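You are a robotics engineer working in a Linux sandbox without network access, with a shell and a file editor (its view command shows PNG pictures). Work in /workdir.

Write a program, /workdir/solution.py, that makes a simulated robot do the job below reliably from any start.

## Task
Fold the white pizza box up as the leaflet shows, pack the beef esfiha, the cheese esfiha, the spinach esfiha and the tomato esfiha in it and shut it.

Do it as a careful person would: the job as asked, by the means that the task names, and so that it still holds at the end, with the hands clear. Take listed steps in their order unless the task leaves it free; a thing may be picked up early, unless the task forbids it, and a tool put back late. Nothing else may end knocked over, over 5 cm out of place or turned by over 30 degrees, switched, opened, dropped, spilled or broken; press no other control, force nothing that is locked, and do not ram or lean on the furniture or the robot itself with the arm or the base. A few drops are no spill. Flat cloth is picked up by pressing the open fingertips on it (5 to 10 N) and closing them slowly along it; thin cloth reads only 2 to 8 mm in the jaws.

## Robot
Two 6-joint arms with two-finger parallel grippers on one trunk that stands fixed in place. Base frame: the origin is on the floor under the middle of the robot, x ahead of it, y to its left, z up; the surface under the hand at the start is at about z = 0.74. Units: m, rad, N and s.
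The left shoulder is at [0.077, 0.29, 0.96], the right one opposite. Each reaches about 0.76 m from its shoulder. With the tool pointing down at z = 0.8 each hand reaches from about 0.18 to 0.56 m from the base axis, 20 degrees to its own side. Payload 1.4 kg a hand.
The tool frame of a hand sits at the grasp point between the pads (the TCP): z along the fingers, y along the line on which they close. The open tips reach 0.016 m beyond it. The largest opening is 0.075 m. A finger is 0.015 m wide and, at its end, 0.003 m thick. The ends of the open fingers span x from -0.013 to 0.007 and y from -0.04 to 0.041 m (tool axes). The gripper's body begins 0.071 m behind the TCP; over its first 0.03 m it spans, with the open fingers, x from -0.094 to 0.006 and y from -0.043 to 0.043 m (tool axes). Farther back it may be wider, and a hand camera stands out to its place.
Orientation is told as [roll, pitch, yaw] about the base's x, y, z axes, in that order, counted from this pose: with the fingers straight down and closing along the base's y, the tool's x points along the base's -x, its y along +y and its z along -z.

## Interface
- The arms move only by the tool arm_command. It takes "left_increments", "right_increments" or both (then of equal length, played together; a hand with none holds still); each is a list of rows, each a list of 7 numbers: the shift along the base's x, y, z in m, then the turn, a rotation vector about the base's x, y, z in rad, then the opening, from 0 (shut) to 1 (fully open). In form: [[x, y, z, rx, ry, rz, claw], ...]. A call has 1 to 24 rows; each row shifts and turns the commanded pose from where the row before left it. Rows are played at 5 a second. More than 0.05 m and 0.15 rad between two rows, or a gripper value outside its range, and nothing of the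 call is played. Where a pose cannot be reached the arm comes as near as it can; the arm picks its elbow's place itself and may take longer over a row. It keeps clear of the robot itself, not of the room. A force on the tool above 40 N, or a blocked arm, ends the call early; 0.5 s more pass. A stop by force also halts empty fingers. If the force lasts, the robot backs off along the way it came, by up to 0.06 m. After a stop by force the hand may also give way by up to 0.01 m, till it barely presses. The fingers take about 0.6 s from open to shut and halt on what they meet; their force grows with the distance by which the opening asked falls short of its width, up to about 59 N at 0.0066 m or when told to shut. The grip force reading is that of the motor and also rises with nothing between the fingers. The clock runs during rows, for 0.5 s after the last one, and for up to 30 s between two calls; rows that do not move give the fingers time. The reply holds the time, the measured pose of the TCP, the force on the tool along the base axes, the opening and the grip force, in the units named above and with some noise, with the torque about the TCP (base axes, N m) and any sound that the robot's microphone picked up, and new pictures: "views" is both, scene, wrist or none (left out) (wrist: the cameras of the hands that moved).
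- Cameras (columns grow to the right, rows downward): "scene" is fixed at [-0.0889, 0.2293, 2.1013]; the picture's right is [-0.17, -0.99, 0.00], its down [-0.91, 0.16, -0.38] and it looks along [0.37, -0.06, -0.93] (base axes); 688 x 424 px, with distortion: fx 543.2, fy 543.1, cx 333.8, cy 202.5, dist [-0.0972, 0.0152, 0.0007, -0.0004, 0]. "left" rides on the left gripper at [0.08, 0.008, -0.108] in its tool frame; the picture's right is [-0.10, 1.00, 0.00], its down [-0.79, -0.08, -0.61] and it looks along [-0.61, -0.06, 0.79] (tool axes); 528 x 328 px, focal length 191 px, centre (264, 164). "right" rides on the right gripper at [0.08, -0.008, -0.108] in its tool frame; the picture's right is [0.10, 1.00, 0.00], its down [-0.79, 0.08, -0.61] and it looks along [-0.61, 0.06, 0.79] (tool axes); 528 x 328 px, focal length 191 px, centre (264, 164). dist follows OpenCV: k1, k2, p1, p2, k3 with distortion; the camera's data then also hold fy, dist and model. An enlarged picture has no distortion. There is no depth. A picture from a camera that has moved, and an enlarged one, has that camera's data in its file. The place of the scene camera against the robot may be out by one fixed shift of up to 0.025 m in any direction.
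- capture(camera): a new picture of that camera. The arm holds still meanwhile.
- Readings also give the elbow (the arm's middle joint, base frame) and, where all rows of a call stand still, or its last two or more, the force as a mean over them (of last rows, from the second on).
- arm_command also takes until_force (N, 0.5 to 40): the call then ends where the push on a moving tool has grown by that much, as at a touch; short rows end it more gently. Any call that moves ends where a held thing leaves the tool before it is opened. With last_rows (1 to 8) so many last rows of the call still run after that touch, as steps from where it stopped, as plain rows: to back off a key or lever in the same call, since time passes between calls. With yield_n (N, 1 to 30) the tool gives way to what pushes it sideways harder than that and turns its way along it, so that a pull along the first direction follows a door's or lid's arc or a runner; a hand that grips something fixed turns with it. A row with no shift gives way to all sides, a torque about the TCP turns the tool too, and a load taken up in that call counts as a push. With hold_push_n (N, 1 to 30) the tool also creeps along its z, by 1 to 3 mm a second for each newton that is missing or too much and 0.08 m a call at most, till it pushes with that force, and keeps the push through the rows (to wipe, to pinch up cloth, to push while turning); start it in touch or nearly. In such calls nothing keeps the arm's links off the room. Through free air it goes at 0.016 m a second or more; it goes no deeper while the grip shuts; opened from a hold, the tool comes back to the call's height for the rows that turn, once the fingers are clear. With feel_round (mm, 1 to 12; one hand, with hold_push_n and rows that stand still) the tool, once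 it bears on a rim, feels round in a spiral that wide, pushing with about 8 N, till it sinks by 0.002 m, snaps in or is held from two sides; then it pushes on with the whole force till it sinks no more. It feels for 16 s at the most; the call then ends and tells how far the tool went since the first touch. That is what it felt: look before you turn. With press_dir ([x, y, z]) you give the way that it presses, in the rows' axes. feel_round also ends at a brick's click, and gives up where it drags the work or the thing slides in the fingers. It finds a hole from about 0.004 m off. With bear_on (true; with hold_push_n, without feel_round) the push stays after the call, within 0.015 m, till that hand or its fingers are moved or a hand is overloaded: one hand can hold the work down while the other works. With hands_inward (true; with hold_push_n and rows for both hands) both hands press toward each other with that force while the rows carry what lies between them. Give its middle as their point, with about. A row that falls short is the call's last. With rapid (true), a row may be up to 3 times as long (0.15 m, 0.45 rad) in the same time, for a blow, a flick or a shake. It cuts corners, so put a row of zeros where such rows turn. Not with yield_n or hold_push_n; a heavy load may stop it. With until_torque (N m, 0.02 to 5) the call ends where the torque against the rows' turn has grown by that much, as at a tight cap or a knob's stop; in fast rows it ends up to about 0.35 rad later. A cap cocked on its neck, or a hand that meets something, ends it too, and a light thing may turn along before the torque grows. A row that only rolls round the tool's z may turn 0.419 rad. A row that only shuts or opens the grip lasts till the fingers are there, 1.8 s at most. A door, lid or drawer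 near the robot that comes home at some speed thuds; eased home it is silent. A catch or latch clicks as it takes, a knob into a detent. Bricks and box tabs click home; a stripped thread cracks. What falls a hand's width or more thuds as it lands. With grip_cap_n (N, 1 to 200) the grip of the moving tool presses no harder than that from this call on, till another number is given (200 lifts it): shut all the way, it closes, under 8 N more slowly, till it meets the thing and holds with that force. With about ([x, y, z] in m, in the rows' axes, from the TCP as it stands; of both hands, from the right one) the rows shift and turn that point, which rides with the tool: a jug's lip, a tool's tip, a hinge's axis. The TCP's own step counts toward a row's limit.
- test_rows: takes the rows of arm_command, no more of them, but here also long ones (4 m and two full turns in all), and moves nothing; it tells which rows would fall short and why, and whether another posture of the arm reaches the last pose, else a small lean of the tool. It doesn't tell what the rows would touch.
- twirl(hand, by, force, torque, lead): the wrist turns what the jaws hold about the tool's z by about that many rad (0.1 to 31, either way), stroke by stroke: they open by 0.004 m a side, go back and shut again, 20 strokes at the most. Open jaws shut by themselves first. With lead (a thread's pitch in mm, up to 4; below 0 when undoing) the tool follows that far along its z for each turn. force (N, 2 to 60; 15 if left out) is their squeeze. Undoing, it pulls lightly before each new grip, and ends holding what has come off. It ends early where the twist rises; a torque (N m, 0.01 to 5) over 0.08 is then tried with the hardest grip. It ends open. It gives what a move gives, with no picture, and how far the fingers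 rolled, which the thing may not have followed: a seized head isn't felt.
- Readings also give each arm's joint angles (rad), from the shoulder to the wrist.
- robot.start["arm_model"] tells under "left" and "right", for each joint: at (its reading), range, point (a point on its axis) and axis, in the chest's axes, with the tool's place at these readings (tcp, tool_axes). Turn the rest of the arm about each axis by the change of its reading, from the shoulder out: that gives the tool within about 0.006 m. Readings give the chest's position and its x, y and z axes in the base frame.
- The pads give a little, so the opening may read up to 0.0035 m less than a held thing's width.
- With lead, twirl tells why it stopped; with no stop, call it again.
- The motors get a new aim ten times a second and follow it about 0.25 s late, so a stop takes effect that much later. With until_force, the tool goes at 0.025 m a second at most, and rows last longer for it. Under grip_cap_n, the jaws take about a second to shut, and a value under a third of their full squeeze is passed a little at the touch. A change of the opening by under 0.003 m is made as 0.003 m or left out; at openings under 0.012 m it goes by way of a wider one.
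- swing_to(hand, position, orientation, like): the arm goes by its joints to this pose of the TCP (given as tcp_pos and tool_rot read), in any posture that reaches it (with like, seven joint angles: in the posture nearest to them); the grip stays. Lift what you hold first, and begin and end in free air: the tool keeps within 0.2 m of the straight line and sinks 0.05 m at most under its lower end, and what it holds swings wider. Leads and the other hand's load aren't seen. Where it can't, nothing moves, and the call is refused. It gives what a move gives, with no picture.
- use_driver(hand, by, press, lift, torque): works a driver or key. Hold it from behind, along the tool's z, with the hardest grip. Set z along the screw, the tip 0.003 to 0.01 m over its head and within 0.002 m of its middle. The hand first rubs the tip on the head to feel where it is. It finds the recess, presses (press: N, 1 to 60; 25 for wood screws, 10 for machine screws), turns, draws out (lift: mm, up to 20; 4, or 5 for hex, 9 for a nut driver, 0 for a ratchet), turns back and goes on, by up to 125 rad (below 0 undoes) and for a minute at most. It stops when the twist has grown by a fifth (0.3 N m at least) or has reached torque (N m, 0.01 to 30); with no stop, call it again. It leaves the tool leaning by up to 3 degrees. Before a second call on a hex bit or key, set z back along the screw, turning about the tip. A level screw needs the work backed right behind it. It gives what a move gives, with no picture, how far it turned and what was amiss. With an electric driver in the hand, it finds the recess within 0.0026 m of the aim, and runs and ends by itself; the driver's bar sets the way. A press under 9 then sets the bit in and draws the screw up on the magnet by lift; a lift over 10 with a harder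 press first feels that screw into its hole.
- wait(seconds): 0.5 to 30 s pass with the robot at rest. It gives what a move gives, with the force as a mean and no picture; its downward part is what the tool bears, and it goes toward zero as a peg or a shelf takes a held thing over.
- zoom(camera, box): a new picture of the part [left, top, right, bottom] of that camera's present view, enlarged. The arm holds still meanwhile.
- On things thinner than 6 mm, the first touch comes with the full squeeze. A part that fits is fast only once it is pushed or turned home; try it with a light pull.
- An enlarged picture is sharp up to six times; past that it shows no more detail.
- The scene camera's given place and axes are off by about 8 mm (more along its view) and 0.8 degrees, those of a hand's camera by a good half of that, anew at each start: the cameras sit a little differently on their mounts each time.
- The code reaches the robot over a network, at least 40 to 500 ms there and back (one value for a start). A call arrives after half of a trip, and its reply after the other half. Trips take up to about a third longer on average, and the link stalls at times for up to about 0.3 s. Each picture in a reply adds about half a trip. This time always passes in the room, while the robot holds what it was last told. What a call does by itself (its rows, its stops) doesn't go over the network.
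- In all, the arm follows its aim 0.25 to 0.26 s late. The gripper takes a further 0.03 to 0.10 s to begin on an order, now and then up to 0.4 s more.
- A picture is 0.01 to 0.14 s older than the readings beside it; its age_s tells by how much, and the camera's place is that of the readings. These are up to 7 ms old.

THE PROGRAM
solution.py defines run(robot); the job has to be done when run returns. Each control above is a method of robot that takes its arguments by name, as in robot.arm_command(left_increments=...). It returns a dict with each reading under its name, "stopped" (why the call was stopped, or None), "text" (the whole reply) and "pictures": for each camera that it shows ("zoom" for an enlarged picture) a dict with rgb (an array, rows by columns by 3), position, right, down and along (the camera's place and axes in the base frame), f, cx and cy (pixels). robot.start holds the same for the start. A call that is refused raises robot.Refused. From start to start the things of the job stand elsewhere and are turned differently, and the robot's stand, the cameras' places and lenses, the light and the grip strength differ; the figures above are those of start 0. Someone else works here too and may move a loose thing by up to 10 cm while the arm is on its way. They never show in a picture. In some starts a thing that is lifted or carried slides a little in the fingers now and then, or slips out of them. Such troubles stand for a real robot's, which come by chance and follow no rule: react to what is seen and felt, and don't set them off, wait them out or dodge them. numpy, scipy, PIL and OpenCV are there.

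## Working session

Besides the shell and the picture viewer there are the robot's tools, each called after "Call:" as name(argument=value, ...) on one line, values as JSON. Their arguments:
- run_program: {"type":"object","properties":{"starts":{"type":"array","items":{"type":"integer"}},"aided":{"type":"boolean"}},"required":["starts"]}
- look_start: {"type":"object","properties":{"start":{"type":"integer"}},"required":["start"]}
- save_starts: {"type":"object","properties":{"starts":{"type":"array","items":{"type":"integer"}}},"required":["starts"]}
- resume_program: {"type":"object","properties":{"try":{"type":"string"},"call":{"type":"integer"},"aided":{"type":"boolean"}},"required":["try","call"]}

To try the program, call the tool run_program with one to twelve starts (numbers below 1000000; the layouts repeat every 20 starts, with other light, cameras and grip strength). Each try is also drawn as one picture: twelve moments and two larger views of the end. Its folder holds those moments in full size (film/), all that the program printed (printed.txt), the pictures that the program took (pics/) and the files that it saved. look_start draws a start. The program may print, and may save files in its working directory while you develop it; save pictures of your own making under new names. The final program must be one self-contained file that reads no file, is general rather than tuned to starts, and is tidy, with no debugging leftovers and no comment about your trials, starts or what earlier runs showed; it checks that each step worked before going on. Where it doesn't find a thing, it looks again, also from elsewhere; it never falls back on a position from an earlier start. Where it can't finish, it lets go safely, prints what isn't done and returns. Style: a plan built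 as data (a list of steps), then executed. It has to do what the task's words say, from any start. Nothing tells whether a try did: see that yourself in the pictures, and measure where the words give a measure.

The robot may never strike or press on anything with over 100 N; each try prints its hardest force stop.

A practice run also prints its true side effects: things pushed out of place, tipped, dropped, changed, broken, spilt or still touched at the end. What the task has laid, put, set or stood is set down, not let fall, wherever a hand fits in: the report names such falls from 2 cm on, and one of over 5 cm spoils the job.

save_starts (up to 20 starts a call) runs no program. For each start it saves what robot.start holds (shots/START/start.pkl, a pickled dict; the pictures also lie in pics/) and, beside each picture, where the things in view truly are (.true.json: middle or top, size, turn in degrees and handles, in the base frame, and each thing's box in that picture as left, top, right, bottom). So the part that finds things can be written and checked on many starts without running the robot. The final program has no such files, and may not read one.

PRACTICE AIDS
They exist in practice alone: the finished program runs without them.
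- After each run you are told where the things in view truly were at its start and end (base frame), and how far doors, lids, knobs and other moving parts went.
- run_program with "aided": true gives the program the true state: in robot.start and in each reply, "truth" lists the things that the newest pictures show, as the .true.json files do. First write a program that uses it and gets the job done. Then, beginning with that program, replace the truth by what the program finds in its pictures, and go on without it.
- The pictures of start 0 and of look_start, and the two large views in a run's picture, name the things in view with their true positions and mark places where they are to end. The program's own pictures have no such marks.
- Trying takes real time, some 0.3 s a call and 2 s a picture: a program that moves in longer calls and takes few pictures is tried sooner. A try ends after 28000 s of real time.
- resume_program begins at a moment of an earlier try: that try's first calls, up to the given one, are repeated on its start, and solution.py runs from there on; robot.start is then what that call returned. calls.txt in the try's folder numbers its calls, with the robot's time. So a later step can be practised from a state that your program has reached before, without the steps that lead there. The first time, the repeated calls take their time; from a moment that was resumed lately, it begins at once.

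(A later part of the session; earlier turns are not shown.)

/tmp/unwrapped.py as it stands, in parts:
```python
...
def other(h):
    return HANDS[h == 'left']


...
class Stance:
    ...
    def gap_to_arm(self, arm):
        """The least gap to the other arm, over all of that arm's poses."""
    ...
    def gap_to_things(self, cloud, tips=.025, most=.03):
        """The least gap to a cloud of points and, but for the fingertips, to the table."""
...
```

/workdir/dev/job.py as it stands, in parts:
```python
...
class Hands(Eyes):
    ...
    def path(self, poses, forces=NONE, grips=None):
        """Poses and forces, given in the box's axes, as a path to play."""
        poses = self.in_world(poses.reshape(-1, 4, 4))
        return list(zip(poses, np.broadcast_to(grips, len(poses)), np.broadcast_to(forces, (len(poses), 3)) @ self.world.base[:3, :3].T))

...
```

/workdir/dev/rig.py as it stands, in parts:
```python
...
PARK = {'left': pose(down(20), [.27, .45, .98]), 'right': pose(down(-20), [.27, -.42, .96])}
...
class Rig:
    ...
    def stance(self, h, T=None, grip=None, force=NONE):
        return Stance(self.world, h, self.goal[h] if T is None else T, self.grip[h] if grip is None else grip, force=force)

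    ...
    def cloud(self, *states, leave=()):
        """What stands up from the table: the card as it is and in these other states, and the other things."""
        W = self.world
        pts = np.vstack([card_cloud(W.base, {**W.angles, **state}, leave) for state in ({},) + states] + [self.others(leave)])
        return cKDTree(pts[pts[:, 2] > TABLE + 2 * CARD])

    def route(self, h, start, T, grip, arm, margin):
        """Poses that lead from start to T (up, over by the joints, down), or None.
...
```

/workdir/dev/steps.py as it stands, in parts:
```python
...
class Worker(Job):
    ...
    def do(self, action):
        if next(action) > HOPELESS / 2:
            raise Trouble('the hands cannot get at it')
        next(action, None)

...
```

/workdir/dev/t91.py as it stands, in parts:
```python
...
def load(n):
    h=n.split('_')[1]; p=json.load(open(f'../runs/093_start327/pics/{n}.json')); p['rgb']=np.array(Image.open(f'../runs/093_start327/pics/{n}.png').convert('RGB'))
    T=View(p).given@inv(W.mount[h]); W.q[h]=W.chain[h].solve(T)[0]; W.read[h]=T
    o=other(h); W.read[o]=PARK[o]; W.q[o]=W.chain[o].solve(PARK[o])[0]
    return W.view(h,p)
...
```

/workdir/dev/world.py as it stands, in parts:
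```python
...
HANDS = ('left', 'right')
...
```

```bash
cd /workdir; cat dev/job.py | head -330
```

```text
from eyes import *

CREASE = .34  # The moment at which a crease gives, in N m.
HOPELESS = 30  # The cost of a step that cannot be done.
BRACE = vec(.75, .75, 0)  # The share of the working hand's push that the holding hand leans against.
LEANING_IN = (0, 0, 0, .2, .4, .6, .8, 1)
FLAT = pose(p=UP * CARD / 2)
AHEAD = vec(0, -1, 0)
SPOTS = np.c_[grid((.042, -.042), (.044, -.04)), [CARD] * 4]  # Where the esfihas go.
HEEL = vec(-.026, 0, -.02)  # From a fingertip to where the finger's slanting edge leaves the card that it pinches.
INSIDE = (-.055, -.025, 0, .025, .055)


def lowest_tip(R):
    """The corner of the fingertip that comes down first."""
    return TIP + np.clip(-R[..., 2, :1] * .05, -.006, .006) * vec(1, 0, 0)


def edgewise(heading, flip):
    """A hand that lies in the flat card's plane, pointing this way, with a finger on either face."""
    return spin(UP, heading) @ np.c_[(0, 1, 0), UP, (1, 0, 0)] @ spin(UP, 180 * flip)


def free_edge(name, states):
    """In each state, in the box's axes: the middle of a panel's free edge, the way out to it and the way in which it folds."""
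    _, hinge, axis, outline = PANELS[name]
    out = np.cross(UP, axis)
    T = np.array([panel_poses(FLAT, state)[name] for state in states])
    reach = ((outline - hinge[:2]) @ out[:2]).max() - (.003 if name == 'inner' else 0)
    return apply(T, hinge + out * reach), T[:, :3, :3] @ out, T[:, :3, 2]


def outer_face(name, states, reach):
    """In each state, in the box's axes: the place on a panel's outer face this far from its hinge,
    the way in which it folds and the way out along it."""
    _, hinge, axis, _ = PANELS[name]
    T = np.array([panel_poses(FLAT, state)[name] for state in states])
    along = T[:, :3, :3] @ np.cross(UP, axis)
    return apply(T, hinge - UP * CARD / 2) + along * np.reshape(reach, (-1, 1)), T[:, :3, 2], along


class Grasp:
    """Ways to set a hand across a hinge of the flat card: a place along it, either way round, tilted across it and along it."""

    def __init__(self, name, along, flip, wedge, lean):
        self.along, self.flip, self.wedge, self.lean = (np.asarray(a)[..., None] for a in (along, flip, wedge, lean))
        self.name, self.axis = name, PANELS[name][2]
        self.out = np.cross(UP, self.axis)

    def attitude(self, wedge, lean=None):
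        return spin(self.axis, -wedge) @ spin(self.out, self.lean if lean is None else lean) @ np.c_[-self.axis, self.out, -UP] @ spin(UP, 180 * self.flip)

    def finger(self, outward):
        """The point of a fingertip that lies this far outward from the middle of the jaws."""
        return lowest_tip(self.attitude(self.wedge)) + ((1 - 2 * self.flip) * outward)[..., None] * vec(0, 1, 0)

    def pushing(self, states, depth, outward=WIDE / 2, wedge=None):
        """Poses in which a fingertip, so deep past the panel's edge, holds it in these states:
        the outer finger's pad, or the inner one's back."""
        wedge = self.wedge if wedge is None else wedge
        edge, radial, normal = free_edge(self.name, states)
        angle = np.degrees(np.arctan2(radial[:, 2], radial @ self.out) + 1) % 360 - np.degrees(1)
        face = spin(self.axis, np.maximum(angle, 90 - wedge + 11 * (outward <= 0))) @ self.out
        tips = edge - normal * CARD / 2 - np.asarray(depth)[..., None] * face + self.along[..., None] * self.axis
        return placed(self.attitude(wedge), self.finger(outward), tips)

    def level(self):
        return Grasp(self.name, *(a[..., 0] for a in (self.along, self.flip, self.wedge, 0 * self.lean)))


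class Hands(Eyes):
    """What the hands can do with the card."""

    def __init__(self, robot):
        super().__init__(robot)
        self.chance, self.set_down = np.random.default_rng(0), set()

    def waver(self, n):
        """Chance additions to the cost of n ways, so that a step that has failed is not tried in just the same way again."""
        return self.chance.random(n) * min(self.failures, 3) * .4

    def holds(self, h, us, vs, force):
        """The ways in which a hand can press on the card where it lies on the table, with their cost."""
        spots = grid(us, vs)
        at = apply(self.world.base, np.c_[spots, np.full(len(spots), CARD / 2)])
        heading = self.heading(h, at.mean(0))
        g = grid(np.arange(-105, 106, 35), (0, 12, 24, 33, 40, 45), (-75, -50, -25, 0, 25, 50, 75))
        g = g[(g[:, 1] > 0) | (g[:, 2] == 0)]
        R = down(heading + g[:, 0], g[:, 1], heading + g[:, 2])
        T = placed(R, lowest_tip(R), at[:, None]).reshape(-1, 4, 4)
        off_middle = (((spots - spots.mean(0)) / (np.ptp(spots, axis=0) / 2)) ** 2).sum(1)
        cost = ((g[:, 1] / 70) ** 2 + (.1 * off_middle + squeeze(at[:, 0] - self.near - .01, .005))[:, None]).ravel()
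        cost += squeeze(self.world.chain[h].solve(T)[1], .015)
        keep = np.argsort(cost)[:2500]
        S = self.stance(h, T[keep], 0, force)
        cost = cost[keep] + squeeze(S.reach, .015) / 2 + squeeze(S.body, .014) + self.waver(len(keep)) / 2
        keep = np.argsort(cost)[:1200]
        return S.part(keep), cost[keep]

    def pair(self, h, paths, cost, grip, us, vs, states, push=NONE):
        """Picks one of a working hand's paths, and a pose in which the other hand holds the card down, in line with the push."""
        push = self.world.base[:3, :3] @ push
        forces = np.outer(np.arange(paths.shape[1]) < 2, push)
        S = self.stance(h, paths, grip, forces)
        body = np.minimum(S.body.min(1), self.stance(h, paths[:, 0], grip, -UP * 16).body + .006)
        cost = cost + self.waver(len(cost)) + squeeze(S.reach.min(1), .012) + squeeze(body, .01)
        cost += squeeze(S.gap_to_things(cKDTree(self.others()), tips=1).min(1), .015)
        if push.any():
            J = self.world.chain[h].jacobian(S.q[:, 0], apply(paths[:, 0], TIP) - unit(push) * WIDE / 2)[:, :3]
            lift = (J * J[:, 2:] * (1 / STIFFNESS + FLEX)).sum(-1)
            cost += np.maximum(lift @ unit(push) / lift[:, 2], 0) ** 2
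        best = HOPELESS, 0, None
        if cost.min() > HOPELESS:
            return best
        holds, hold_cost = self.holds(other(h), us, vs, -UP * 24 - push * BRACE)
        cloud, crowding = self.cloud(*states), np.full(len(hold_cost), np.nan)
        for i in np.argsort(cost)[:25]:
            total = cost[i] + hold_cost + np.cross(apply(holds.T, TIP) - apply(paths[i, 0], TIP), push)[:, 2] ** 2 + np.nan_to_num(crowding)
            for some in np.array_split(np.argsort(total), 12):
                if total[some[0]] > best[0] - .03:
                    break
                total[some] += squeeze(holds.part(some).gap_to_arm(S.part(i)), .02)
                new = some[np.isnan(crowding[some]) & (total[some] < best[0])]
                crowding[new] = squeeze(holds.part(new).gap_to_things(cloud), .012)
                total[new] += crowding[new]
                best = min(best, (total[some].min(), i, holds.T[some[total[some].argmin()]]), key=lambda plan: plan[0])
        return best

    def footing(self, grasp):
        """For each way to take a flat panel's edge: a cost for want of bare table under the finger,
        and whether the finger has room beside the table."""
        edge = free_edge(grasp.name, [{}])[0] + grasp.along * grasp.axis
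        x = apply(self.world.base, edge[:, None] + grid((-.012, .012), (-.012, .022)) @ np.array([grasp.axis, grasp.out]))[..., 0]
        cramped = 12 * squeeze(np.maximum(self.off_tray(apply(self.world.base, edge)), 0), .045)
        return 2 * squeeze(x.min(1) - self.near + .007, .01) + cramped, x.max(1) < self.near - .003

    def feel(self, h, T, point, level=TABLE):
        """Lowers a point of the hand onto a level surface to learn how high the hand truly is."""
        W, ch = self.world, self.world.chain[h]
        lever = ch.jacobian(ch.solve(T)[0], apply(T, point))[2] ** 2
        give, flex = (lever / STIFFNESS).sum(), lever @ FLEX
        T = moved(T, UP * (level + .003 - apply(T, point)[2]))
        for depth in np.arange(0, .014 + 14 * give, max(4 * give, .001)):
            self.go(h, T, force=-UP * depth / give, slack=.001)
            at, read = apply(W.tool(h), point), self.last[h + '_force'][2]
            borne = ((at[2] - level - .003 + depth) / give + read) / 2
            if depth and (borne > 6 and read < 2 * borne - 4 or read > 12):
                too_high = at[2] + max(borne, read) * flex - level
                self.trace('felt', h, point, vec(depth / give, borne, too_high * 1000))
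                if too_high > .016:
                    raise Trouble('the hand has come down on something')
                return W.touched(h, at, too_high, .0005 + 2.5 * flex)
        raise Trouble('the table is not where it was seen')

    def begin(self, h, T, grip, hold, force):
        """Brings a hand to where it starts its work, and has the other one press the card down."""
        self.travel(**{other(h): (moved(hold, UP * .015), 0), h: (T, grip)})
        self.see(h)
        self.hold(other(h), hold, force)
        self.see(h)

    def hold(self, h, T, force):
        self.feel(h, T, lowest_tip(T[:3, :3]), TABLE + CARD)
        self.play({h: [(T, None, -UP * force * share) for share in (.2, .4, .6, .8, .9, 1)]})
        self.holding[h] = -UP * force, BRACE

    def local(self, h):
        """The true pose of a tool in the box's axes."""
        return inv(self.in_world(np.eye(4))) @ self.tool(h)

    def keep_to(self, h, T, otherwise):
        """Checks that a hand has got to its pose: one that is far off has met more resistance, or less, than the card offers."""
        if np.abs((self.local(h) - T)[1:3, 3]).max() > .018:
            raise Trouble(otherwise)

    def let_go(self, h, away=UP * .015):
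        T, push = self.goal[h], self.push[h]
        self.holding.pop(h, None)
        self.play({h: [(T, None, push * share) for share in (.6, .3, 0)] + [(moved(T, away), None, NONE)]})

    def path(self, poses, forces=NONE, grips=None):
        """Poses and forces, given in the box's axes, as a path to play."""
        poses = self.in_world(poses.reshape(-1, 4, 4))
        return list(zip(poses, np.broadcast_to(grips, len(poses)), np.broadcast_to(forces, (len(poses), 3)) @ self.world.base[:3, :3].T))

    def work(self, h, poses, forces=NONE, grips=None, **kw):
        """Takes a hand through poses and forces given in the box's axes, while the holding hand leans against it."""
        paths = {h: self.path(poses, forces, grips)}
        if other(h) in self.holding:
            force, share = self.holding[other(h)]
            paths[other(h)] = [(self.goal[other(h)], None, force - push * share) for _, _, push in paths[h]]
        self.play(paths, **kw)

    def prise(self, h, grasp, states, push, lever):
        """Lifts a flat panel: one corner of a fingertip raises its cut edge by friction, and the other is rolled under it."""
        edge, radial, normal = free_edge(grasp.name, states)
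        edge, side = edge - normal * CARD / 2 + grasp.along * grasp.axis, np.sign(grasp.lean)
        corner = TIP + (1 - 2 * grasp.flip) * vec(side[0] * .006, WIDE / 2, 0)
        lifts = np.maximum(CREASE / lever - push * radial[:, 2], 0)

        def poses(at, lean, yaw):
            return placed(spin(UP, side * yaw) @ grasp.attitude(grasp.wedge, side * lean), corner, at)

        def where():
            return apply(self.local(h), corner)
        outside, full = poses(edge[0] + grasp.out * .007, 0, 8)[0], abs(grasp.lean[0])
        self.work(h, moved(outside, UP * .008))
        self.feel(h, self.in_world(outside), corner + (1 - 2 * grasp.flip) * vec(0, .003, 0))
        way_in = UP * .0007 - np.outer((0, 3, 7, 7, 7, 7, 7, 7), grasp.out / 1000)
        self.work(h, moved(outside, way_in), np.outer(LEANING_IN, -grasp.out * push) - UP)
        self.trace('in', h, corner, '')
        gap = UP * min(.09 * lever, .005)
        legs = [(edge[0] + gap * part, [0], [8], lifts[0] * share) for part, share in ((.6, .2), (.9, .3), (1, .3))]
        legs += [(edge[0] + gap, full * vec(.3, .65, 1, 1, 1), [8, 8, 8, 2, -4], lifts[0] * .2)]
        legs += [(at, [full], [-4], lift) for at, lift in zip(edge[1:], lifts[1:])]
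        lag = 0
        for at, lean, yaw, lift in legs:
            self.work(h, poses(at + UP * lag, vec(*lean), vec(*yaw)), UP * lift - grasp.out * push)
            miss = where() - at
            self.trace('prise', h, corner, np.round(miss * 1000, 1))
            lag = np.clip(lag - .8 * miss[2], -.006, .015)
            if miss @ grasp.out < -.02:
                self.work(h, poses(at + UP * .03, full, 0))
                raise Trouble('the edge slipped off the finger')

    def scoop(self, h, grasp, states, push, lever):
        """Lifts a flat panel that overhangs the table, with a finger's pad under its edge."""
        poses, radial = grasp.level().pushing(states, .009), free_edge(grasp.name, states)[1]
        lifts = np.maximum(CREASE / lever - push * radial[:, 2], 0)
        way_in = np.outer((10, 10, 3, 0, 0, 0, 0, 0), grasp.out / 1000) + np.outer((.02, 0, 0, 0, 0, 0, 0, 0), UP)
        self.work(h, moved(poses[0], way_in), np.outer(LEANING_IN, -grasp.out * push))
        self.work(h, poses, np.outer(lifts, UP) - grasp.out * push)
        self.trace('scoop', h, TIP, np.round((self.local(h) - poses[-1])[:3, 3] * 1000))

    def trace(self, *a):
        pass


class Job(Hands):
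    """The actions. Each is a generator: it first yields how hard it is with the box where it is, and is then carried out."""

    def fold_over(self, name, push, most, dwell, alongs, vs, hands):
        """Gets under a flat panel's edge and holds the panel so far over, and for so long, that it springs back to upright."""
        W, lever = self.world, np.ptp(PANELS[name][3][:, 0])
        flat, g = W.angles[name] < 10, grid(alongs, (0, 1), (5, 10, 15), (-15, 15))
        brink, overhangs = self.footing(Grasp(name, *g.T))
        cost = .3 * (g[:, 0] / .1) ** 2 + ((g[:, 2] - 12) / 20) ** 2 + brink * (flat & ~overhangs)
        g[:, 2] += 12 * overhangs
        angles = np.linspace(max(W.angles[name] - 8, 12), most, 24)
        states = [{name: a} for a in angles]
        depth, grips = np.interp(angles, (12, 45), (.005, lever / 4)), np.interp(angles, (30, 90), (WIDE, .026))
        ways = Grasp(name, *g.T)
        first = ways.level().pushing([{}] if flat else states[:1], 0 if flat else depth[0])
        paths = self.in_world(np.concatenate([first, ways.pushing(states, depth, grips / 2)[:, [0, 5, 10, 15, 20, 23]]], 1))
        us = ways.out[0] * vec(-.005, .01, .025)
        plans = [(*self.pair(h, paths, cost, .05, us, vs, states[12::5], -ways.out * push * flat), h) for h in hands]
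        cost, i, hold, h = min(plans, key=lambda plan: plan[0])
        yield cost
        self.trace('plan', None, None, (h, [round(float(p[0]), 2) for p in plans], g[i] * (1000, 1, 1, 1), apply(inv(W.base) @ hold, TIP)[:2] * 1000))
        grasp, cracking = Grasp(name, *g[i]), [{name: a} for a in (0, 11, 17, 24, 31, 37)]
        self.begin(h, moved(paths[i, 0], W.base[:3, :3] @ grasp.out * .008 + UP * .035), WIDE, hold, 26)
        if flat:
            (self.scoop if overhangs[i] else self.prise)(h, grasp, cracking, push, lever)
            self.work(h, moved(self.local(h), np.outer((0, 0, 0, .012), grasp.out)), np.outer((.6, .3, 0, 0), -grasp.out * push))
        _, radial, normal = free_edge(name, states)
        poses = grasp.pushing(states, depth, grips / 2)
        forces = normal * np.interp(angles - angles[0], (0, 18), (0, 1))[:, None] * np.interp(angles, (130, 150), (7, 11))[:, None]
        forces -= radial * np.interp(angles, (12, 20, 60), (0, 4, 0))[:, None] * flat
        self.work(h, moved(poses[0], grasp.out * .01 - UP * .002))
        self.work(h, poses, forces, grips)
        self.trace('over', h, grasp.finger(vec(grips[-1] / 2))[0], '')
        self.call('wait', seconds=dwell)
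        self.trace('over', h, grasp.finger(vec(grips[-1] / 2))[0], '')
        back = np.flatnonzero(angles > 62)[::-1]
        self.work(h, poses[back], forces[back] * np.linspace(1, 0, len(back))[:, None], grips[back])
        self.work(h, moved(poses[back[-1]], UP * .035))
        self.let_go(other(h))
        W.doubt(**{k: (-16, 8) for k in FOLDS if PANELS[k][0] == name})

    def raise_side(self, name):
        return self.fold_over(name, 13, 150, 8, (-.05, -.025, 0, .025, .05), (-.06, -.03, 0, .03, .06), HANDS)

    def crease_wing(self, name):
        alongs = np.sign(PANELS[name][1][0]) * vec(.025, .01, -.01, -.03)
        return self.fold_over(name, 16, 160, 1, alongs, (.175, .19, .205, .22, .24), ['left'])

    def slide(self, target):
        """Takes the box by a standing wall and slides it to a new place."""
        W, grasps, cost = self.world, [], []
        g = grid((0, 1), (-.04, 0, .04), (-40, -20, 0, 20, 40))
        for name in self.standing():
            R = Grasp(name, *g.T[[1, 0]], 0 * g[:, 0], g[:, 2]).attitude(np.zeros((len(g), 1)))[:, 0]
            middle, inward, _ = outer_face(name, [W.angles], .023)
            grasps += list(placed(R, TIP, middle + inward * (.005 if name == 'front' else .0015) + g[:, 1:2] * PANELS[name][2]))
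            cost += list((g[:, 2] / 60) ** 2 + (g[:, 1] / .1) ** 2)
        grasps, cloud = np.array(grasps), self.cloud(leave=('front', 'top', 'inner', 'sideN', 'sideF'))
        paths, best = self.in_world(self.way_to(target) @ grasps[:, None]), (np.inf,)
        for h in HANDS:
            S = self.stance(h, np.concatenate([paths, moved(paths[:, [0, -1]], UP * .05)], 1), .04)
            total = cost + squeeze(S.reach.min(1), .02) + squeeze(S.body.min(1), .02) + squeeze(S.gap_to_things(cKDTree(self.others())).min(1), .015)
            total += squeeze(self.stance(h, paths[:, 0], .04).gap_to_things(cloud), .008) + self.waver(len(total))
            best = min(best, (total.min(), total.argmin(), h))
        cost, i, h = best
        yield cost
        wall = self.standing()[i // len(g)]
        self.trace('plan', None, None, (round(cost, 2), h, wall, g[i % len(g)]))
        self.travel(**{other(h): (PARK[other(h)], None), h: (moved(paths[i, 0], UP * .045), .04)})
        self.see(h)
        self.work(h, grasps[[i] * 2])
        self.work(h, grasps[[i] * 6], grips=0, grip_cap_n=25)
        self.trace('pinched', h, TIP, self.last[h + '_opening'] * 1000)
        held = inv(self.tool(h)) @ W.base
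        self.play({h: [(moved(T, UP * .003), None, NONE) for T in paths[i]] + [(paths[i, -1], None, NONE)]}, step=.012, turn=.06)
        now = self.tool(h) @ held
        W.base = box_pose(*now[:2, 3], np.arctan2(now[1, 0], now[0, 0]))
        self.play({h: [(paths[i, -1], .04, NONE)] * 3 + [(moved(paths[i, -1], UP * .05), None, NONE)]}, grip_cap_n=200)
        W.doubt(**{wall: (max(W.angles[wall], 84), 4)})

    def standing(self):
        return [name for name in ('sideN', 'sideF', 'front') if self.world.angles[name] > 65]

    def way_to(self, target):
        """Five poses from the box's place to another, in its own axes."""
        shift, shares = inv(self.world.base) @ target, np.linspace(0, 1, 5)
        return pose(rot(np.outer(shares, rotvec(shift[:3, :3]))), np.outer(shares, shift[:3, 3]))

    def pack(self, name):
        """Lifts an esfiha with a light grip and sets it down in a free corner of the box."""
        h, lift, yaws, tilts = 'right', UP * .065, np.arange(-100, 101, 10), np.arange(0, 41, 8)
        there = [at for k, at in self.food.items() if k != name and self.in_box(k)]
```

```bash
cd /workdir; sed -n 330,622p dev/job.py
```

```text
        there = [at for k, at in self.food.items() if k != name and self.in_box(k)]
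        spots = apply(self.in_world(np.eye(4)), SPOTS)
        spot = spots[np.argmax([min([np.linalg.norm(at - taken) for taken in there] + [.07]) for at in spots])]

        def around(at, yaw, tilt):
            yaw = yaw + self.heading(h, at)
            return placed(down(yaw, tilt, yaw), TIP - UP * .005, at + UP * .009)

        def costs(at, opening):
            T = around(at, yaws, tilts[:, None])
            S = self.stance(h, np.array([T, moved(T, lift)]), opening)
            cost = squeeze(S.own.min(0), .015) + squeeze(S.gap_to_things(self.cloud(leave=[name])).min(0), .008)
            return cost + (yaws / 200) ** 2 + (tilts[:, None] / 80) ** 2
        put_cost = costs(spot, .064)
        yield put_cost.min()
        self.look_for_food(name)
        for _ in range(5):
            was, g = self.food[name], grid(tilts, yaws, yaws)
            opening = .066 if self.in_box(name) else WIDE
            cost = (costs(was, opening)[:, :, None] + put_cost[:, None]).ravel() + ((g[:, 1] - g[:, 2]) / 200) ** 2 + self.waver(len(g))
            best = np.argsort(cost)[:60]
            arcs = np.stack([around(was + (spot - was) * t + lift, g[best, 1:] @ (1 - t, t), g[best, 0]) for t in np.linspace(0, 1, 9)], 1)
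            cost = cost[best] + squeeze(self.stance(h, arcs, .055).own.min(1), .012)
            self.trace('plan', None, None, (g[best[cost.argmin()]], round(cost.min(), 2)))
            if cost.min() > HOPELESS / 2:
                raise Trouble('the fingers do not get round it')
            arc = arcs[cost.argmin()]
            self.travel(right=(moved(arc[0], -UP * .01), opening))
            if (pick := self.close_in(h, name, moved(arc[0], -lift))) is not None:
                return self.carry(h, name, pick, arc, moved(arc[-1], -lift - UP * .001))
        raise Trouble('it is not where it was')

    def close_in(self, h, name, pick):
        """Comes down to just over an esfiha, looking on the way. Gives the pose to grip it in, or None if it has been moved."""
        was, view = self.food[name], self.picture(h)
        if name not in self.food_in(view):
            self.look_for_food(name)
        elif np.linalg.norm(self.food[name] - was) < .012:
            pick = moved(pick, self.food[name] - was)
            self.go(h, moved(pick, UP * .023))
            if lies_still(view, self.picture(h), self.food[name]):
                return pick
            self.trace('shift', None, None, name)
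            self.look_for_food(name)
        return None

    def carry(self, h, name, pick, arc, put):
        self.go(h, moved(pick, UP * .008))
        self.feel(h, pick, lowest_tip(pick[:3, :3]), FOOD_FLOOR)
        self.play({h: [(pick, None, NONE)] * 2})
        self.play({h: [(pick, 0, NONE)] * 10}, grip_cap_n=4)
        self.trace('gripped', h, TIP, (self.last[h + '_opening'] * 1000, self.last[h + '_finger_force']))
        for leg in (moved(pick, UP * vec([.004])), moved(pick, UP * vec([.03], [.065])), arc[1:], moved(put, UP * vec([.03], [.012], [.004], [0], [0])), []):
            if not .04 < self.last[h + '_opening'] < .062:
                raise Trouble('it is not in the fingers')
            self.carrying = pick, put
            self.play({h: [(T, None, NONE) for T in leg]}, step=.02, turn=.1, carrying=True)
            self.trace('carry', h, TIP, (self.last[h + '_opening'] * 1000, self.last[h + '_finger_force']))
        self.play({h: [(put, .064, NONE)] * 4})
        self.carrying, self.food[name] = (), apply(put, TIP) * (1, 1, 0) + UP * FOOD_FLOOR
        self.set_down.add(name)
        self.play({h: [(moved(put, UP * .07), None, NONE)]}, grip_cap_n=200)

    def in_box(self, name):
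        return name in self.food and np.abs(apply(inv(self.world.base), self.food[name])[:2]).max() < .075

    def twist(self, name, tip, heading, leans, firsts, lasts, us, vs, rests, ends):
        """Pinches a panel and twists it past its angle of rest, while the folds that carry it go to their ends.
        A lesser twist is held for longer."""
        W, (parent, hinge, axis, _) = self.world, PANELS[name]

        def poses(ways, shares, ends=ends, back=False):
            flip, lean, first, last = ways.T
            start = {**W.angles, **rests} if back else W.angles
            first = start[name] + first * (not back)
            states = [{**start, **{k: start[k] + (a - start[k]) * t for k, a in ends.items()}} for t in shares]
            carrier = np.array([panel_poses(FLAT, state)[parent] for state in states])
            turn = turn_about(hinge, axis, np.radians(first[:, None] + np.outer(last - first, shares)))
            R, out = edgewise(heading + lean, flip), np.cross(UP, axis)
            return carrier @ turn @ placed(R, TIP, vec(*tip, 0) + np.outer(np.maximum(-R @ HEEL @ out - .016, 0), out))[:, None]
        g, shares, away = grid((0, 1), leans, firsts, lasts), np.linspace(0, 1, 7), pose(p=-UP * .05)
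        paths = self.in_world(np.concatenate([poses(g, [0]) @ away, poses(g, [0], back=True) @ away, poses(g, shares)], 1))
        cost = (g[:, 1] / 50) ** 2 + ((g[:, 2] - firsts[0]) / 40) ** 2 + (lasts[0] - g[:, 3]) / 25
        cloud = self.cloud(leave=[name] + [parent] * (parent != 'lid'))
        cost += squeeze(self.stance('left', self.in_world(poses(g, shares, {})), .003).gap_to_things(cloud, .045).min(1), .003)
        plans = [(*self.pair(h, paths, cost, .003, us, vs, [{name: lasts[0]}]), h) for h in HANDS]
        cost, i, hold, h = min(plans, key=lambda plan: plan[0])
        yield cost
        self.trace('plan', None, None, (h, [round(float(p[0]), 2) for p in plans], g[i], apply(inv(W.base) @ hold, TIP)[:2] * 1000))
        path, back = poses(g[i:i + 1], np.linspace(0, 1, 15))[0], poses(g[i:i + 1], np.linspace(1, 0, 7), back=True)[0]
        swing = apply(poses(g[i:i + 1] * (1, 1, 0, 1), [0])[0, 0], TIP) - apply(path[0], TIP)
        over, grip = moved(path[0], swing / 2), .034 + np.linalg.norm(swing)
        self.begin(h, self.in_world(over @ away), grip, hold, 18)
        self.work(h, np.array([over, path[0], path[0], path[0]]), grips=(grip, .012, 0, 0))
        self.trace('pinched', h, TIP, self.last[h + '_opening'] * 1000)
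        if not .001 < self.last[h + '_opening'] < .005:
            raise Trouble('the card is not between the fingers')
        self.work(h, path)
        self.call('wait', seconds=2.5 + .6 * float(lasts[0] - g[i, 3]))
        self.trace('twisted', h, TIP, '')
        self.work(h, back)
        self.work(h, back[-1], grips=.025)
        self.work(h, back[-1] @ away)
        self.let_go(other(h))
        W.doubt(**{k: (None, 5) for k in lineage(parent)})

    def fold_ear(self, name):
        W, side, (s, end) = self.world, PANELS[name][0], np.sign(PANELS[name][1][:2])
        upright = {side: 90} if W.angles[side] < 80 else {}
        vs = [-.055, 0, .055] + [-.175, -.125] * bool(W.angles['front'] < 10) + [.19, .25] * bool(W.angles['lid'] + W.angles['back'] < 10)
        return self.twist(name, (s * .118, end * .128), 90 + s * 90, (-24, -12, 0, 12, 24), (-10, 5, 20), (164, 158, 151, 144), (-.055, 0, .055), vs, {name: 90, **upright}, upright)

    def crease_flap(self):
        return self.twist('flap', (0, .343), -90, (-45, -30, -15, 0, 15, 30, 45), (0,), (130, 123, 115), INSIDE, INSIDE, {'flap': 68}, {'back': 15})

    def raise_lid(self):
        """Prises up the end of the lid and takes it up until the back wall stands."""
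        W, h = self.world, 'left'
        # back, lid, flap, tilt of the hand (degrees), depth (mm), push on the face and toward the box (N)
        rise = vec((1, .5, 0, 25, 4, .5, 5), (1.5, 1, 0, 42, 7, .5, 4), (3, 2.5, 0, 42, 18, 1, 3), (8, 7, 1, 42, 22, 1.5, 0),
                   (20, 10, 1, 42, 22, 1.5, 0), (35, 9, 1, 42, 22, 1.5, 0), (50, 9, 1, 40, 22, 1.5, 0),
                   (65, 9, 1, 38, 22, 1.5, 0), (80, 9, 1, 35, 22, 1.5, 0), (90, 15, 2, 35, 22, 2, 0), (90, 30, 2, 35, 22, 2, 0))
        states = [dict(zip(('back', 'lid', 'flap'), row)) for row in rise]
        g = grid((-.04, 0, .04), (0, 1), (5, 10, 15), (-15, 15))
        ways = Grasp('flap', *g.T)
        paths = self.in_world(np.concatenate([ways.level().pushing([{}], 0), ways.pushing(states, rise[:, 4] / 1000, wedge=rise[:, 3])], 1))
        cost = .3 * (g[:, 0] / .1) ** 2 + ((g[:, 2] - 12) / 20) ** 2 + self.footing(ways)[0]
        cost, i, hold = self.pair(h, paths, cost, WIDE, INSIDE, INSIDE, states[-3:], -ways.out * 6)
        yield cost
        self.trace('plan', None, None, (cost, g[i] * (1000, 1, 1, 1), apply(inv(W.base) @ hold, TIP)[:2] * 1000))
        grasp = Grasp('flap', *g[i])
        self.begin(h, moved(paths[i, 0], W.base[:3, :3] @ grasp.out * .008 + UP * .035), WIDE, hold, 22)
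        self.prise(h, grasp, [{}], 8, .27)
        poses = grasp.pushing(states, rise[:, 4] / 1000, wedge=rise[:, 3])
        forces = free_edge('flap', states)[2] * rise[:, 5:6] - np.outer(rise[:, 6], grasp.out)
        for k in range(len(poses)):
            self.work(h, poses[k], forces[k])
            self.trace('rise', h, TIP, np.round((self.local(h) - poses[k])[1:3, 3] * 1000))
        self.work(h, np.r_[poses[:4:-1], moved(poses[5], vec((0, .03, 0), (0, .09, .04)))])
        self.let_go(other(h))
        W.doubt(flap=(None, 3))

    def roll_front(self):
        """Raises the front wall, rolls its end over the ears with one finger, and pinches the double wall till its tabs take."""
        W, h = self.world, 'right'
        # front, top, inner, tilt of the hand (degrees), depth or opening (mm), push on the face and toward the box (N)
        rise = vec((3, 2, 1, 25, 4, 1, 7), (4, 3, 2, 42, 7, 1, 6), (8, 6, 5, 42, 18, 1.5, 5), (14, 8, 7, 42, 20, 3.5, 1),
                   (25, 8, 7, 42, 20, 3.5, 0), (40, 7, 6, 40, 20, 3, 0), (55, 5, 5, 35, 20, 3, 0), (70, 5, 5, 28, 20, 3, 0),
                   (90, 6, 6, 20, 18, 4, 0))
        roll = vec((40, 0, 0, 30, 52, 0, 0), (65, 3, 3, 30, 52, 2, 0), (90, 6, 6, 28, 52, 4, 0), (91, 20, 10, 26, 52, 7, 0),
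                   (91, 40, 8, 24, 54, 6, 0), (91, 60, 8, 22, 56, 6, 0), (91, 80, 8, 20, 56, 6, 0), (90, 90, 15, 16, 52, 7, 0),
                   (90, 90, 30, 10, 44, 7, 0), (90, 90, 45, 4, 36, 6, 0), (90, 90, 60, 0, 27, 4, 0), (90, 90, 75, 0, 18, 2, 0),
                   (90, 90, 90, 0, 10, 0, 0))

        def states(table):
            return [dict(zip(('front', 'top', 'inner'), row)) for row in table]

        def forces(table):
            return free_edge('inner', states(table))[2] * table[:, 5:6] + np.outer(table[:, 6], (0, 1, 0))

        def rising(grasp):
            return grasp.pushing(states(rise), rise[:, 4] / 1000, wedge=rise[:, 3])

        def rolling(flip, lean):
            depth = np.interp(np.arange(-len(roll), 0), (-5, -3, -1), (.012, .003, .004))
            outward = -roll[:, 4] / 2000 - .002 * (roll[:, 3] > 12)
            return Grasp('inner', 0 * flip, flip, 0 * flip, lean).pushing(states(roll), depth, outward, roll[:, 3])
        flat, g = W.angles['front'] < 25, grid((-.02, 0, .02), (1,), (5, 10, 15), (-15, 15), (-20, -10, 0, 10, 20))
        roll[:, :3] = np.maximum(roll[:, :3], [min(W.angles[name], 75) for name in ('front', 'top', 'inner')])
        ways = Grasp('inner', *g.T[:4])
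        paths = [ways.level().pushing([{}], 0), rising(ways)[:, [1, 5, 8]]] * int(flat) + [rolling(g[:, 1], g[:, 4])[:, ::2]]
        paths = self.in_world(np.concatenate(paths, 1))
        cost = .3 * (g[:, 0] / .1) ** 2 + ((g[:, 2] - 12) / 20) ** 2 + (g[:, 4] / 40) ** 2 + self.footing(ways)[0] * flat
        cost, i, hold = self.pair(h, paths, cost, .05, (-.05, -.025, 0, .025, .05), (0, .02, .04, .06), states(roll)[2::4], -ways.out * 10)
        yield cost
        self.trace('plan', None, None, (cost, g[i] * (1000, 1, 1, 1, 1), apply(inv(W.base) @ hold, TIP)[:2] * 1000))
        grasp = Grasp('inner', *g[i, :4])
        self.begin(h, moved(paths[i, 0], W.base[:3, :3] @ grasp.out * (.008 if flat else .05) + UP * .035), WIDE, hold, 26)
        if flat:
            self.prise(h, grasp, [{}], 10, .1)
            poses = rising(grasp)
            for k in range(len(poses)):
                self.work(h, poses[k], forces(rise)[k])
                self.trace('rise', h, TIP, np.round((self.local(h) - poses[k])[1:3, 3] * 1000))
                self.keep_to(h, poses[k], 'the wall does not rise')
            self.work(h, np.r_[poses[:4:-1], moved(poses[5], vec((0, -.02, 0), (0, -.09, 0)))])
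        poses, self.clicks = rolling(g[i, 1], g[i, 4]), 0
        self.work(h, moved(poses[0], grasp.out * .05), grips=roll[0, 4] / 1000)
        for k in range(len(poses)):
            self.work(h, poses[k], forces(roll)[k], roll[k, 4] / 1000)
            self.trace('roll', h, TIP, (np.round((self.local(h) - poses[k])[1:3, 3] * 1000), self.last[h + '_opening'], self.last[h + '_finger_force']))
            self.keep_to(h, poses[k], 'the wall does not roll over')
        self.latch(h, poses[-1])
        self.work(h, poses[-1], grips=.03, grip_cap_n=200)
        self.work(h, moved(poses[-1], UP * .06))
        self.let_go(other(h))
        W.doubt(fearN=(90, 2), fearF=(90, 2), sideN=(90, 2), sideF=(90, 2))

    def latch(self, h, T):
        """Pinches the double wall, rocking to lift its tabs over the floor,
        then strokes it down with an ever lighter grip till both tabs click."""
        for rock in (0, 8, 14, 14):
            rocked = placed(spin((1, 0, 0), rock) @ T[:3, :3], TIP, apply(T, TIP))
            self.work(h, np.array([T] * 4 + [rocked] * 3 + [T] * 2), grips=0, grip_cap_n=200)
            self.trace('down', h, TIP, (rock, self.last[h + '_opening'] * 1000, self.last[h + '_finger_force']))
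            if self.last[h + '_opening'] < .004:
                raise Trouble('the wall is not between the fingers')
            for cap in (32, 24, 17, 13, 10):
                if self.last[h + '_opening'] < .0115 and self.clicks < 2:
                    self.work(h, np.array([T] * 3), -UP * (10 if cap > 30 else 20), grip_cap_n=cap)
                    self.trace('down', h, TIP, (cap, self.last[h + '_opening'] * 1000, self.last[h + '_finger_force']))
            self.work(h, T)
            if self.clicks > 1:
                return
            self.work(h, np.array([T] * 3), grips=.018, grip_cap_n=200)

    def pointing(self, h, hinge, tips, tilts, grip, outward):
        """Poses that bring a fingertip to these places, the hand pointing inward across a hinge and leaning as suits the arm."""
        g = grid((0, 1), (-30, -20, -10, 0, 10, 20, 30))
        grasp = Grasp(hinge, 0 * g[:, 0], g[:, 0], 45 + 0 * g[:, 0], g[:, 1])
        poses = placed(grasp.attitude(tilts + 0 * g[:, :1]), grasp.finger(np.reshape(outward, -1)), tips)
        S = self.stance(h, self.in_world(np.concatenate([moved(poses[:, :1], grasp.out * .05), poses], 1)), grip)
        cost = (g[:, 1] / 30) ** 2 + squeeze(S.reach.min(1), .02) + squeeze(S.body.min(1), .02) + squeeze(S.gap_to_things(cKDTree(self.others()), 1).min(1), .02)
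        return cost.min(), poses[cost.argmin()]

    def shut(self):
        """The left hand brings the lid over and ends astride the back edge, while the right one backs the front wall."""
        W = self.world
        # back, lid, tilt of the hand (degrees), tip from the hinge and opening (mm), push on the face and toward the hinge (N)
        over = vec((45, 10, 55, 165, 20, .6, 0), (56, 12, 55, 160, 20, .9, .3), (62, 13, 55, 125, 40, 1.2, .6),
                   (68, 14, 55, 90, 70, 1.8, .9), (74, 15, 55, 65, 70, 2.5, 1.2), (84, 17, 52, 55, 70, 3.2, 1),
                   (90, 22, 50, 55, 70, 4, 0), (90, 32, 47, 55, 70, 5, 0), (90, 45, 43, 55, 70, 5, 0),
                   (90, 58, 40, 55, 70, 5, 0), (90, 68, 37, 55, 70, 4.5, 0))
        now = W.angles['back'], min(W.angles['lid'], 60)
        over = over[over[:, :2].sum(1) > min(sum(now), 150)]
        over = np.r_[[(*now, *over[0, 2:5], 0, 0)], over]
        tips, normal, along = outer_face('lid', [dict(back=a, lid=b) for a, b in over[:, :2]], over[:, 3] / 1000)
        grips, off = over[:, 4] / 1000, -normal[0] * .022
        cost, left = self.pointing('left', 'lid', tips, over[:, 2], .07, -grips / 2 - .001)
        right = self.pointing('right', 'front', vec((0, -.0985, .028)), vec(45), 0, 0)[1][0]
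        tucking = vec((0, -.13, .11), (0, -.07, .11), (0, -.08, .04))
        yield cost + self.pointing('right', 'front', tucking, vec(40, 12, 14), .06, 0)[0]
        self.travel(right=(self.in_world(moved(right, AHEAD * .025 + UP * .01)), 0), left=(self.in_world(moved(left[0], off - AHEAD * .045)), grips[0]))
        self.see('right')
        self.work('right', moved(right, np.outer((.015, .005, .001), AHEAD)))
        self.holding['right'] = NONE, vec(.8, .8, 0)
        self.work('left', moved(left[0], np.array([off - AHEAD * .045, off])))
        self.work('left', left, normal * over[:, 5:6] - along * over[:, 6:], grips, step=.012)
        self.trace('over', 'left', TIP, np.round((self.local('left') - left[-1])[1:3, 3] * 1000))
        self.let_go('right', W.base[:3, :3] @ AHEAD * .03)
        W.doubt(.003, 1, back=(90, 1), lid=(68, 4))
        self.tuck_flap()

    def tuck_flap(self):
        """With the left hand behind the back wall, the right one comes astride the lid's end:
        one finger bends the flap in while the other takes the lid down."""
        W, h = self.world, 'right'
        astride, push = inv(self.in_world(np.eye(4))) @ self.goal['left'], self.push['left'] @ W.base[:3, :3]
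        ready = self.pointing(h, 'front', vec((0, -.13, .1)), vec(40), .06, 0)[1][0]
        self.work(h, moved(ready, vec((0, -.01, -.03), (0, 0, .015))), grips=.06)
        self.see(h)
        lid, flap = min(W.angles['lid'], 71), W.angles['flap']
        # lid, flap (degrees), outer fingertip from the flap's hinge and off its face (mm), push on the flap and on the lid (N)
        tuck = vec((lid - 4, flap, 31, 14, 0, 0), (lid, flap, 31, 3, 0, 0), (73, 78, 31, 0, 1, 1), (73, 94, 31, 0, 3, 1),
                   (73, 110, 30, 0, 4.5, 1), (77, 110, 30, 0, 4.5, 1.5), (80.5, 107, 26, 0, 4, 1.5), (81, 96, 16, 0, 2, 1.5),
                   (81.5, 90, 8, 22, 0, 1.5), (87, 90, 13, 24, 0, 3), (91, 90, 15, 24, 0, 4), (91, 90, 15, 24, 0, 7))
        states = [dict(back=90, lid=a, flap=b) for a, b in tuck[:, :2]]
        outer, normal, _ = outer_face('flap', states, tuck[:, 2] / 1000)
        inner, inward, _ = outer_face('lid', states, .152)
        outer, forces = outer - normal * tuck[:, 3:4] / 1000, normal * tuck[:, 4:5] + inward * tuck[:, 5:]
        span = inner - outer
        poses = self.pointing(h, 'front', (outer + inner) / 2, np.degrees(np.arctan2(span[:, 2], span[:, 1])), .05, 0)[1]
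        lag = NONE
        for k, (T, force, grip) in enumerate(zip(poses, forces, np.linalg.norm(span, axis=1))):
            self.play({h: self.path(moved(T, lag), force, grip), 'left': self.path(astride, push * (k < 3) - force * (0, .8, 0))})
            miss = (self.local(h) - T)[:3, 3]
            self.trace('tuck', 'right', TIP, (np.round(miss[1:] * 1000), round(grip * 1000)))
            lag = np.clip(lag - miss * (0, .7, .7), (0, -.01, -.005), (0, .015, .005))
        self.let_go('left', W.base[:3, :3] @ vec(0, .02, .04))
        self.trace('home', 'right', TIP, '')
        self.let_go(h, UP * .05)
        self.trace('home', 'right', TIP, '')

    def press_lid(self):
        """Presses the end of a lid that stands ajar down onto the walls."""
        h = 'right'
        cost, poses = self.pointing(h, 'front', vec(0, -.055, 0) + np.outer((.12, .05, .05), UP), vec(10, 10, 10), 0, 0)
        yield cost
        self.travel(left=(PARK['left'], None), right=(self.in_world(poses[0]), 0))
        self.see(h)
        self.work(h, poses[1:], np.outer((3, 8), -UP), step=.008)
        self.trace('home', 'right', TIP, '')
        self.let_go(h, UP * .05)
```

```bash
cd /workdir; cat dev/space.py; cat dev/dry.py | head -60; ls runs/096_start212/ | head -40
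```

```text
from world import *

TIP = vec(0, 0, .016)
WIDE = .075
NONE = vec(0, 0, 0)
STIFFNESS = vec(165, 305, 280, 15.5, 14, 10)
# Balls (link, x, y, z, radius in mm) that stand for an upright arm and its hand; those off the middle plane come in pairs.
BALLS = [(1, 0, 0, 0, 56), (1, 0, 0, 90, 42), (1, 0, 0, 180, 42),
         (2, -1, 0, 270, 71), (2, -51, 0, 351, 42), (2, -55, 0, 448, 35), (2, -59, 0, 509, 50),
         (3, -122, 0, 558, 34), (3, -125, 0, 592, 33), (3, -139, 15, 579, 19),
         (4, -64, 0, 573, 32), (4, -63, 0, 595, 33),
         (5, -42, 0, -95, 26), (5, -45, 32, -70, 20), (5, -90, 57, -59, 6), (5, 0, 57, -61, 8), (5, -95, 12, -82, 6),
         (5, 86, 0, -120, 24), (5, 41, 0, -114, 12),
         (6, -53, 23, -51, 7), (6, -20, 6, -30, 12), (6, -1, 3, 0, 10)]
BALLS = np.array([(j, x, s * y, z, r) for j, x, y, z, r in BALLS for s in ((1, -1) if y else (1,))]) / (1, 1000, 1000, 1000, 1000)
LINK, RADIUS = BALLS[:, 0].astype(int), BALLS[:, 4]


@lru_cache(None)
def hand_skin(opening, step=.011):
    """Points on the skin of a hand, in tool coordinates."""
    pts = []
    for part in hand_shapes(opening):
        for a, b, c in part[ConvexHull(part).simplices]:
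            n = int(max(np.linalg.norm(e) for e in (a - b, b - c, c - a)) / step) + 1
            pts += [a + (b - a) * i / n + (c - a) * j / n for i in range(n + 1) for j in range(n + 1 - i)]
    pts = np.array(pts)
    return pts[np.unique(np.round(pts / step), axis=0, return_index=True)[1]]


def _card_points(step=.005):
    pts = {}
    for name, (_, _, _, outline) in PANELS.items():
        lo, hi = outline.min(0) + 1e-4, outline.max(0) - 1e-4
        flat = grid(*[np.linspace(a, b, int((b - a) / step) + 2) for a, b in zip(lo, hi)], [0])
        pts[name] = flat[inside(outline, flat)]
    return pts


CARD_POINTS = _card_points()


def card_cloud(base, angles, leave=()):
    poses = panel_poses(base, angles)
    return np.vstack([apply(poses[k], pts) for k, pts in CARD_POINTS.items() if k not in leave])


def pressing(world, h, q, force):
    """The joint angles to ask for so that the soft arm truly stands at q and there presses with its fingertips."""
    ch, told = world.chain[h], world.command_for(h, q)
    if force.any():
        told += (ch.jacobian(q, apply(ch.forward(q), TIP))[..., :3, :] * force[..., None]).sum(-2) / STIFFNESS
    return told


class Stance:
    """An arm at some true tool poses (or true joint angles): how much room it has there, in m."""

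    def __init__(self, world, h, T=None, opening=0., q=None, force=NONE):
        ch = world.chain[h]
        q, spare = ch.solve(T) if q is None else (q, np.inf)
        told = pressing(world, h, q, force)
        self.q, self.T, self.opening, self.caution = q, ch.forward(q), opening, world.caution
        limits = .1 * np.minimum(told - ch.range[:, 0], ch.range[:, 1] - told).min(-1)
        self.reach = np.minimum(np.minimum(spare, ch.solve(ch.forward(told))[1]), limits) - world.caution
        F = ch.frames(np.stack([q, told]))
        links = [f @ inv(upright) @ pose(p=ch.stack[1]) for f, upright in zip(F, ch.upright[:5])] + [F[5] @ ch.tool] * 2
        balls = BALLS[:, 1:4] + np.outer((LINK == 6) * np.sign(BALLS[:, 2]), (0, opening / 2, 0))
        self.balls = np.concatenate([apply(link, balls[LINK == j]) for j, link in enumerate(links)], -2)
        wrist, r = self.balls[..., LINK > 2, :], RADIUS[LINK > 2]
        platform = np.linalg.norm(wrist - np.clip(wrist, *PLATFORM[:2]), axis=-1) - PLATFORM[2]
        shoulder = np.linalg.norm(wrist[..., None, :] - self.balls[..., None, :2, :], axis=-1) - RADIUS[:2]
        foot = ch.points[0] * (1, 1, 0)
        pedestal = np.linalg.norm(wrist - np.clip(wrist, foot + UP * .87, foot + UP), axis=-1) - .048
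        self.body = (np.minimum(np.minimum(platform, pedestal), shoulder.min(-1)) - r).min((0, -1)) - .005 - world.caution
        self.own = np.minimum(self.reach, self.body)

    def part(self, which):
        some = copy(self)
        some.T, some.balls = self.T[which], self.balls[:, which]
        return some

    def gap_to_arm(self, arm):
        """The least gap to the other arm, over all of that arm's poses."""
        gaps = []
        for mine, theirs in zip(self.balls, arm.balls):
            b = theirs.reshape(-1, 3)
            d = np.sqrt(np.maximum(dot(mine, mine)[..., None] + dot(b, b) - 2 * mine @ b.T, 0))
            gaps.append(((d - np.resize(RADIUS, len(b))).min(-1) - RADIUS).min(-1))
        return np.minimum(*gaps) - .005 - self.caution

    def gap_to_things(self, cloud, tips=.025, most=.03):
        """The least gap to a cloud of points and, but for the fingertips, to the table."""
        skin = hand_skin(round(self.opening, 3))
        pts = apply(self.T, skin)
        gap = (pts[..., skin[:, 2] < TIP[2] - tips, 2] - TABLE - CARD).min(-1, initial=most)
        arm, r = self.balls[0][..., (LINK > 1) & (LINK < 5), :], RADIUS[(LINK > 1) & (LINK < 5)]
        gap = np.minimum(gap, (arm[..., 2] - r - TABLE).min(-1))
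        if cloud.n:
            gap = np.minimum(gap, cloud.query(pts, distance_upper_bound=most)[0].min(-1) - .003)
            gap = np.minimum(gap, (cloud.query(arm, distance_upper_bound=.1)[0] - r).min(-1))
        return np.minimum(gap, most)


def squeeze(gap, wanted):
    """A cost that rises as a gap falls under what is wanted, steeply once it is gone."""
    return np.maximum(1 - gap / wanted, 0) ** 2 + np.maximum(-gap, 0) * 1000
from devrig import *
class Fake:
    def __init__(s,n): s.start=pickle.load(open(f'/workdir/shots/{n}/start.pkl','rb'))
class Dry(DevRig):
    def keep_to(self,*a): pass
    def latch(self,*a): pass
    loud=True; packing=False
    def carry(s,*a):
        s.packing=True; DevRig.carry(s,*a); s.packing=False
    """No robot: the arms do just what they are told."""
    def call(s,name,**kw):
        s.n+=1
        for h in HANDS: s.world.q[h]=s.world.chain[h].solve(s.aim[h])[0]; s.world.read[h]=s.aim[h].copy()
        s.reply={}; s.last={**s.last,'right_opening':.054 if s.packing else .0022,'left_opening':.0022}; return {'stopped':None,'text':'','pictures':{'zoom':None}}
    def feel(s,*a): pass
    def prise(s,*a): pass
    def see(s,*a): pass
    def picture(s,h): pass
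    def locate(s,*a): return namedtuple('F','lead')(99)
    def close_in(s,h,name,pick): return pick
    def food_in(s,v): return s.food
    def mark(s,name): s.p('==',name,'%.0fs'%(time.time()-s.t0))
    def save(s): pass
brief.txt
calls.txt
film
film.png
log.pkl
pics
printed.txt
solution.py
state_121.pkl
state_150.pkl
state_164.pkl
state_188.pkl
state_205.pkl
state_229.pkl
state_242.pkl
state_265.pkl
state_289.pkl
state_326.pkl
state_383.pkl
state_433.pkl
state_472.pkl
state_510.pkl
state_82.pkl
trace.txt
```

```bash
cd /workdir/dev; cat > /tmp/nw.py <<'E'
import sys; sys.path.insert(0,'/workdir/dev')
import os; os.chdir('/tmp')
from devrig import *
np.set_printoptions(precision=3)
class Stop(Exception): pass
class P(DevRig):
    def travel(s,**t):
        print('goal',{h:np.round(s.goal[h][:3,3],3) for h in HANDS})
        for h,(T,g) in t.items():
            S=s.stance(h,T,g); o=other(h); S2=s.stance(o,*t[o]) if o in t else s.stance(o)
            print(h,np.round(T[:3,3],3),'reach %.4f body %.4f arm %.4f things %.4f'%(S.reach,S.body,S.gap_to_arm(S2),S.gap_to_things(s.cloud(),tips=-1)),np.round(S.q,2))
            for margin in (.025,.004):
                for nm,arm in (('otherpark',s.stance(o,PARK[o],0)),('othergoal',S2)):
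                    for sn,st in (('now',s.goal[h]),('park',PARK[h])):
                        p=s.route(h,st,T,max(g,s.grip[h] if sn=='now' else g),arm,margin); print('   ',margin,nm,sn,None if p is None else len(p))
        raise Stop
for n,fn,arg in ((188,'fold_ear','fearF'),(150,'raise_side','sideN')):
    d=pickle.load(open(f'/workdir/runs/096_start212/state_{n}.pkl','rb'))
    class R: start={}
    A=P(R,resume=f'/workdir/runs/096_start212/state_{n}.pkl'); A.last=d['start']
    try: A.do(getattr(A,fn)(arg))
    except Stop: pass
E
python3 /tmp/nw.py 2>&1 | tail -50
```

```text
goal {'left': array([0.381, 0.213, 0.94 ]), 'right': array([ 0.27, -0.42,  0.96])}
right [ 0.352 -0.04   0.773] reach 0.0165 body 0.0616 arm 0.0734 things 0.0151 [ 0.81  0.45  2.34 -0.06  1.52 -1.94]
    0.025 otherpark now 21
    0.025 otherpark park 21
    0.025 othergoal now 21
    0.025 othergoal park 21
    0.004 otherpark now 21
    0.004 otherpark park 21
    0.004 othergoal now 21
    0.004 othergoal park 21
left [0.507 0.006 0.834] reach -0.0081 body 0.2789 arm 0.0734 things 0.0300 [0.5  1.35 0.24 1.6  1.54 2.01]
    0.025 otherpark now None
    0.025 otherpark park None
    0.025 othergoal now None
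    0.025 othergoal park None
    0.004 otherpark now None
    0.004 otherpark park None
    0.004 othergoal now None
    0.004 othergoal park None
goal {'left': array([0.277, 0.159, 0.91 ]), 'right': array([ 0.27, -0.42,  0.96])}
left [0.408 0.142 0.774] reach 0.0807 body 0.1689 arm -0.0241 things 0.0150 [ 0.53  0.71  1.71  0.72  1.57 -1.13]
    0.025 otherpark now 10
    0.025 otherpark park 18
    0.025 othergoal now None
    0.025 othergoal park None
    0.004 otherpark now 10
    0.004 otherpark park 18
    0.004 othergoal now None
    0.004 othergoal park None
right [0.282 0.166 0.806] reach 0.0118 body 0.0166 arm -0.0241 things 0.0300 [ 1.29  1.23  0.67  1.1   2.02 -0.32]
    0.025 otherpark now 28
    0.025 otherpark park 28
    0.025 othergoal now None
    0.025 othergoal park None
    0.004 otherpark now 28
    0.004 otherpark park 28
    0.004 othergoal now None
    0.004 othergoal park None
```

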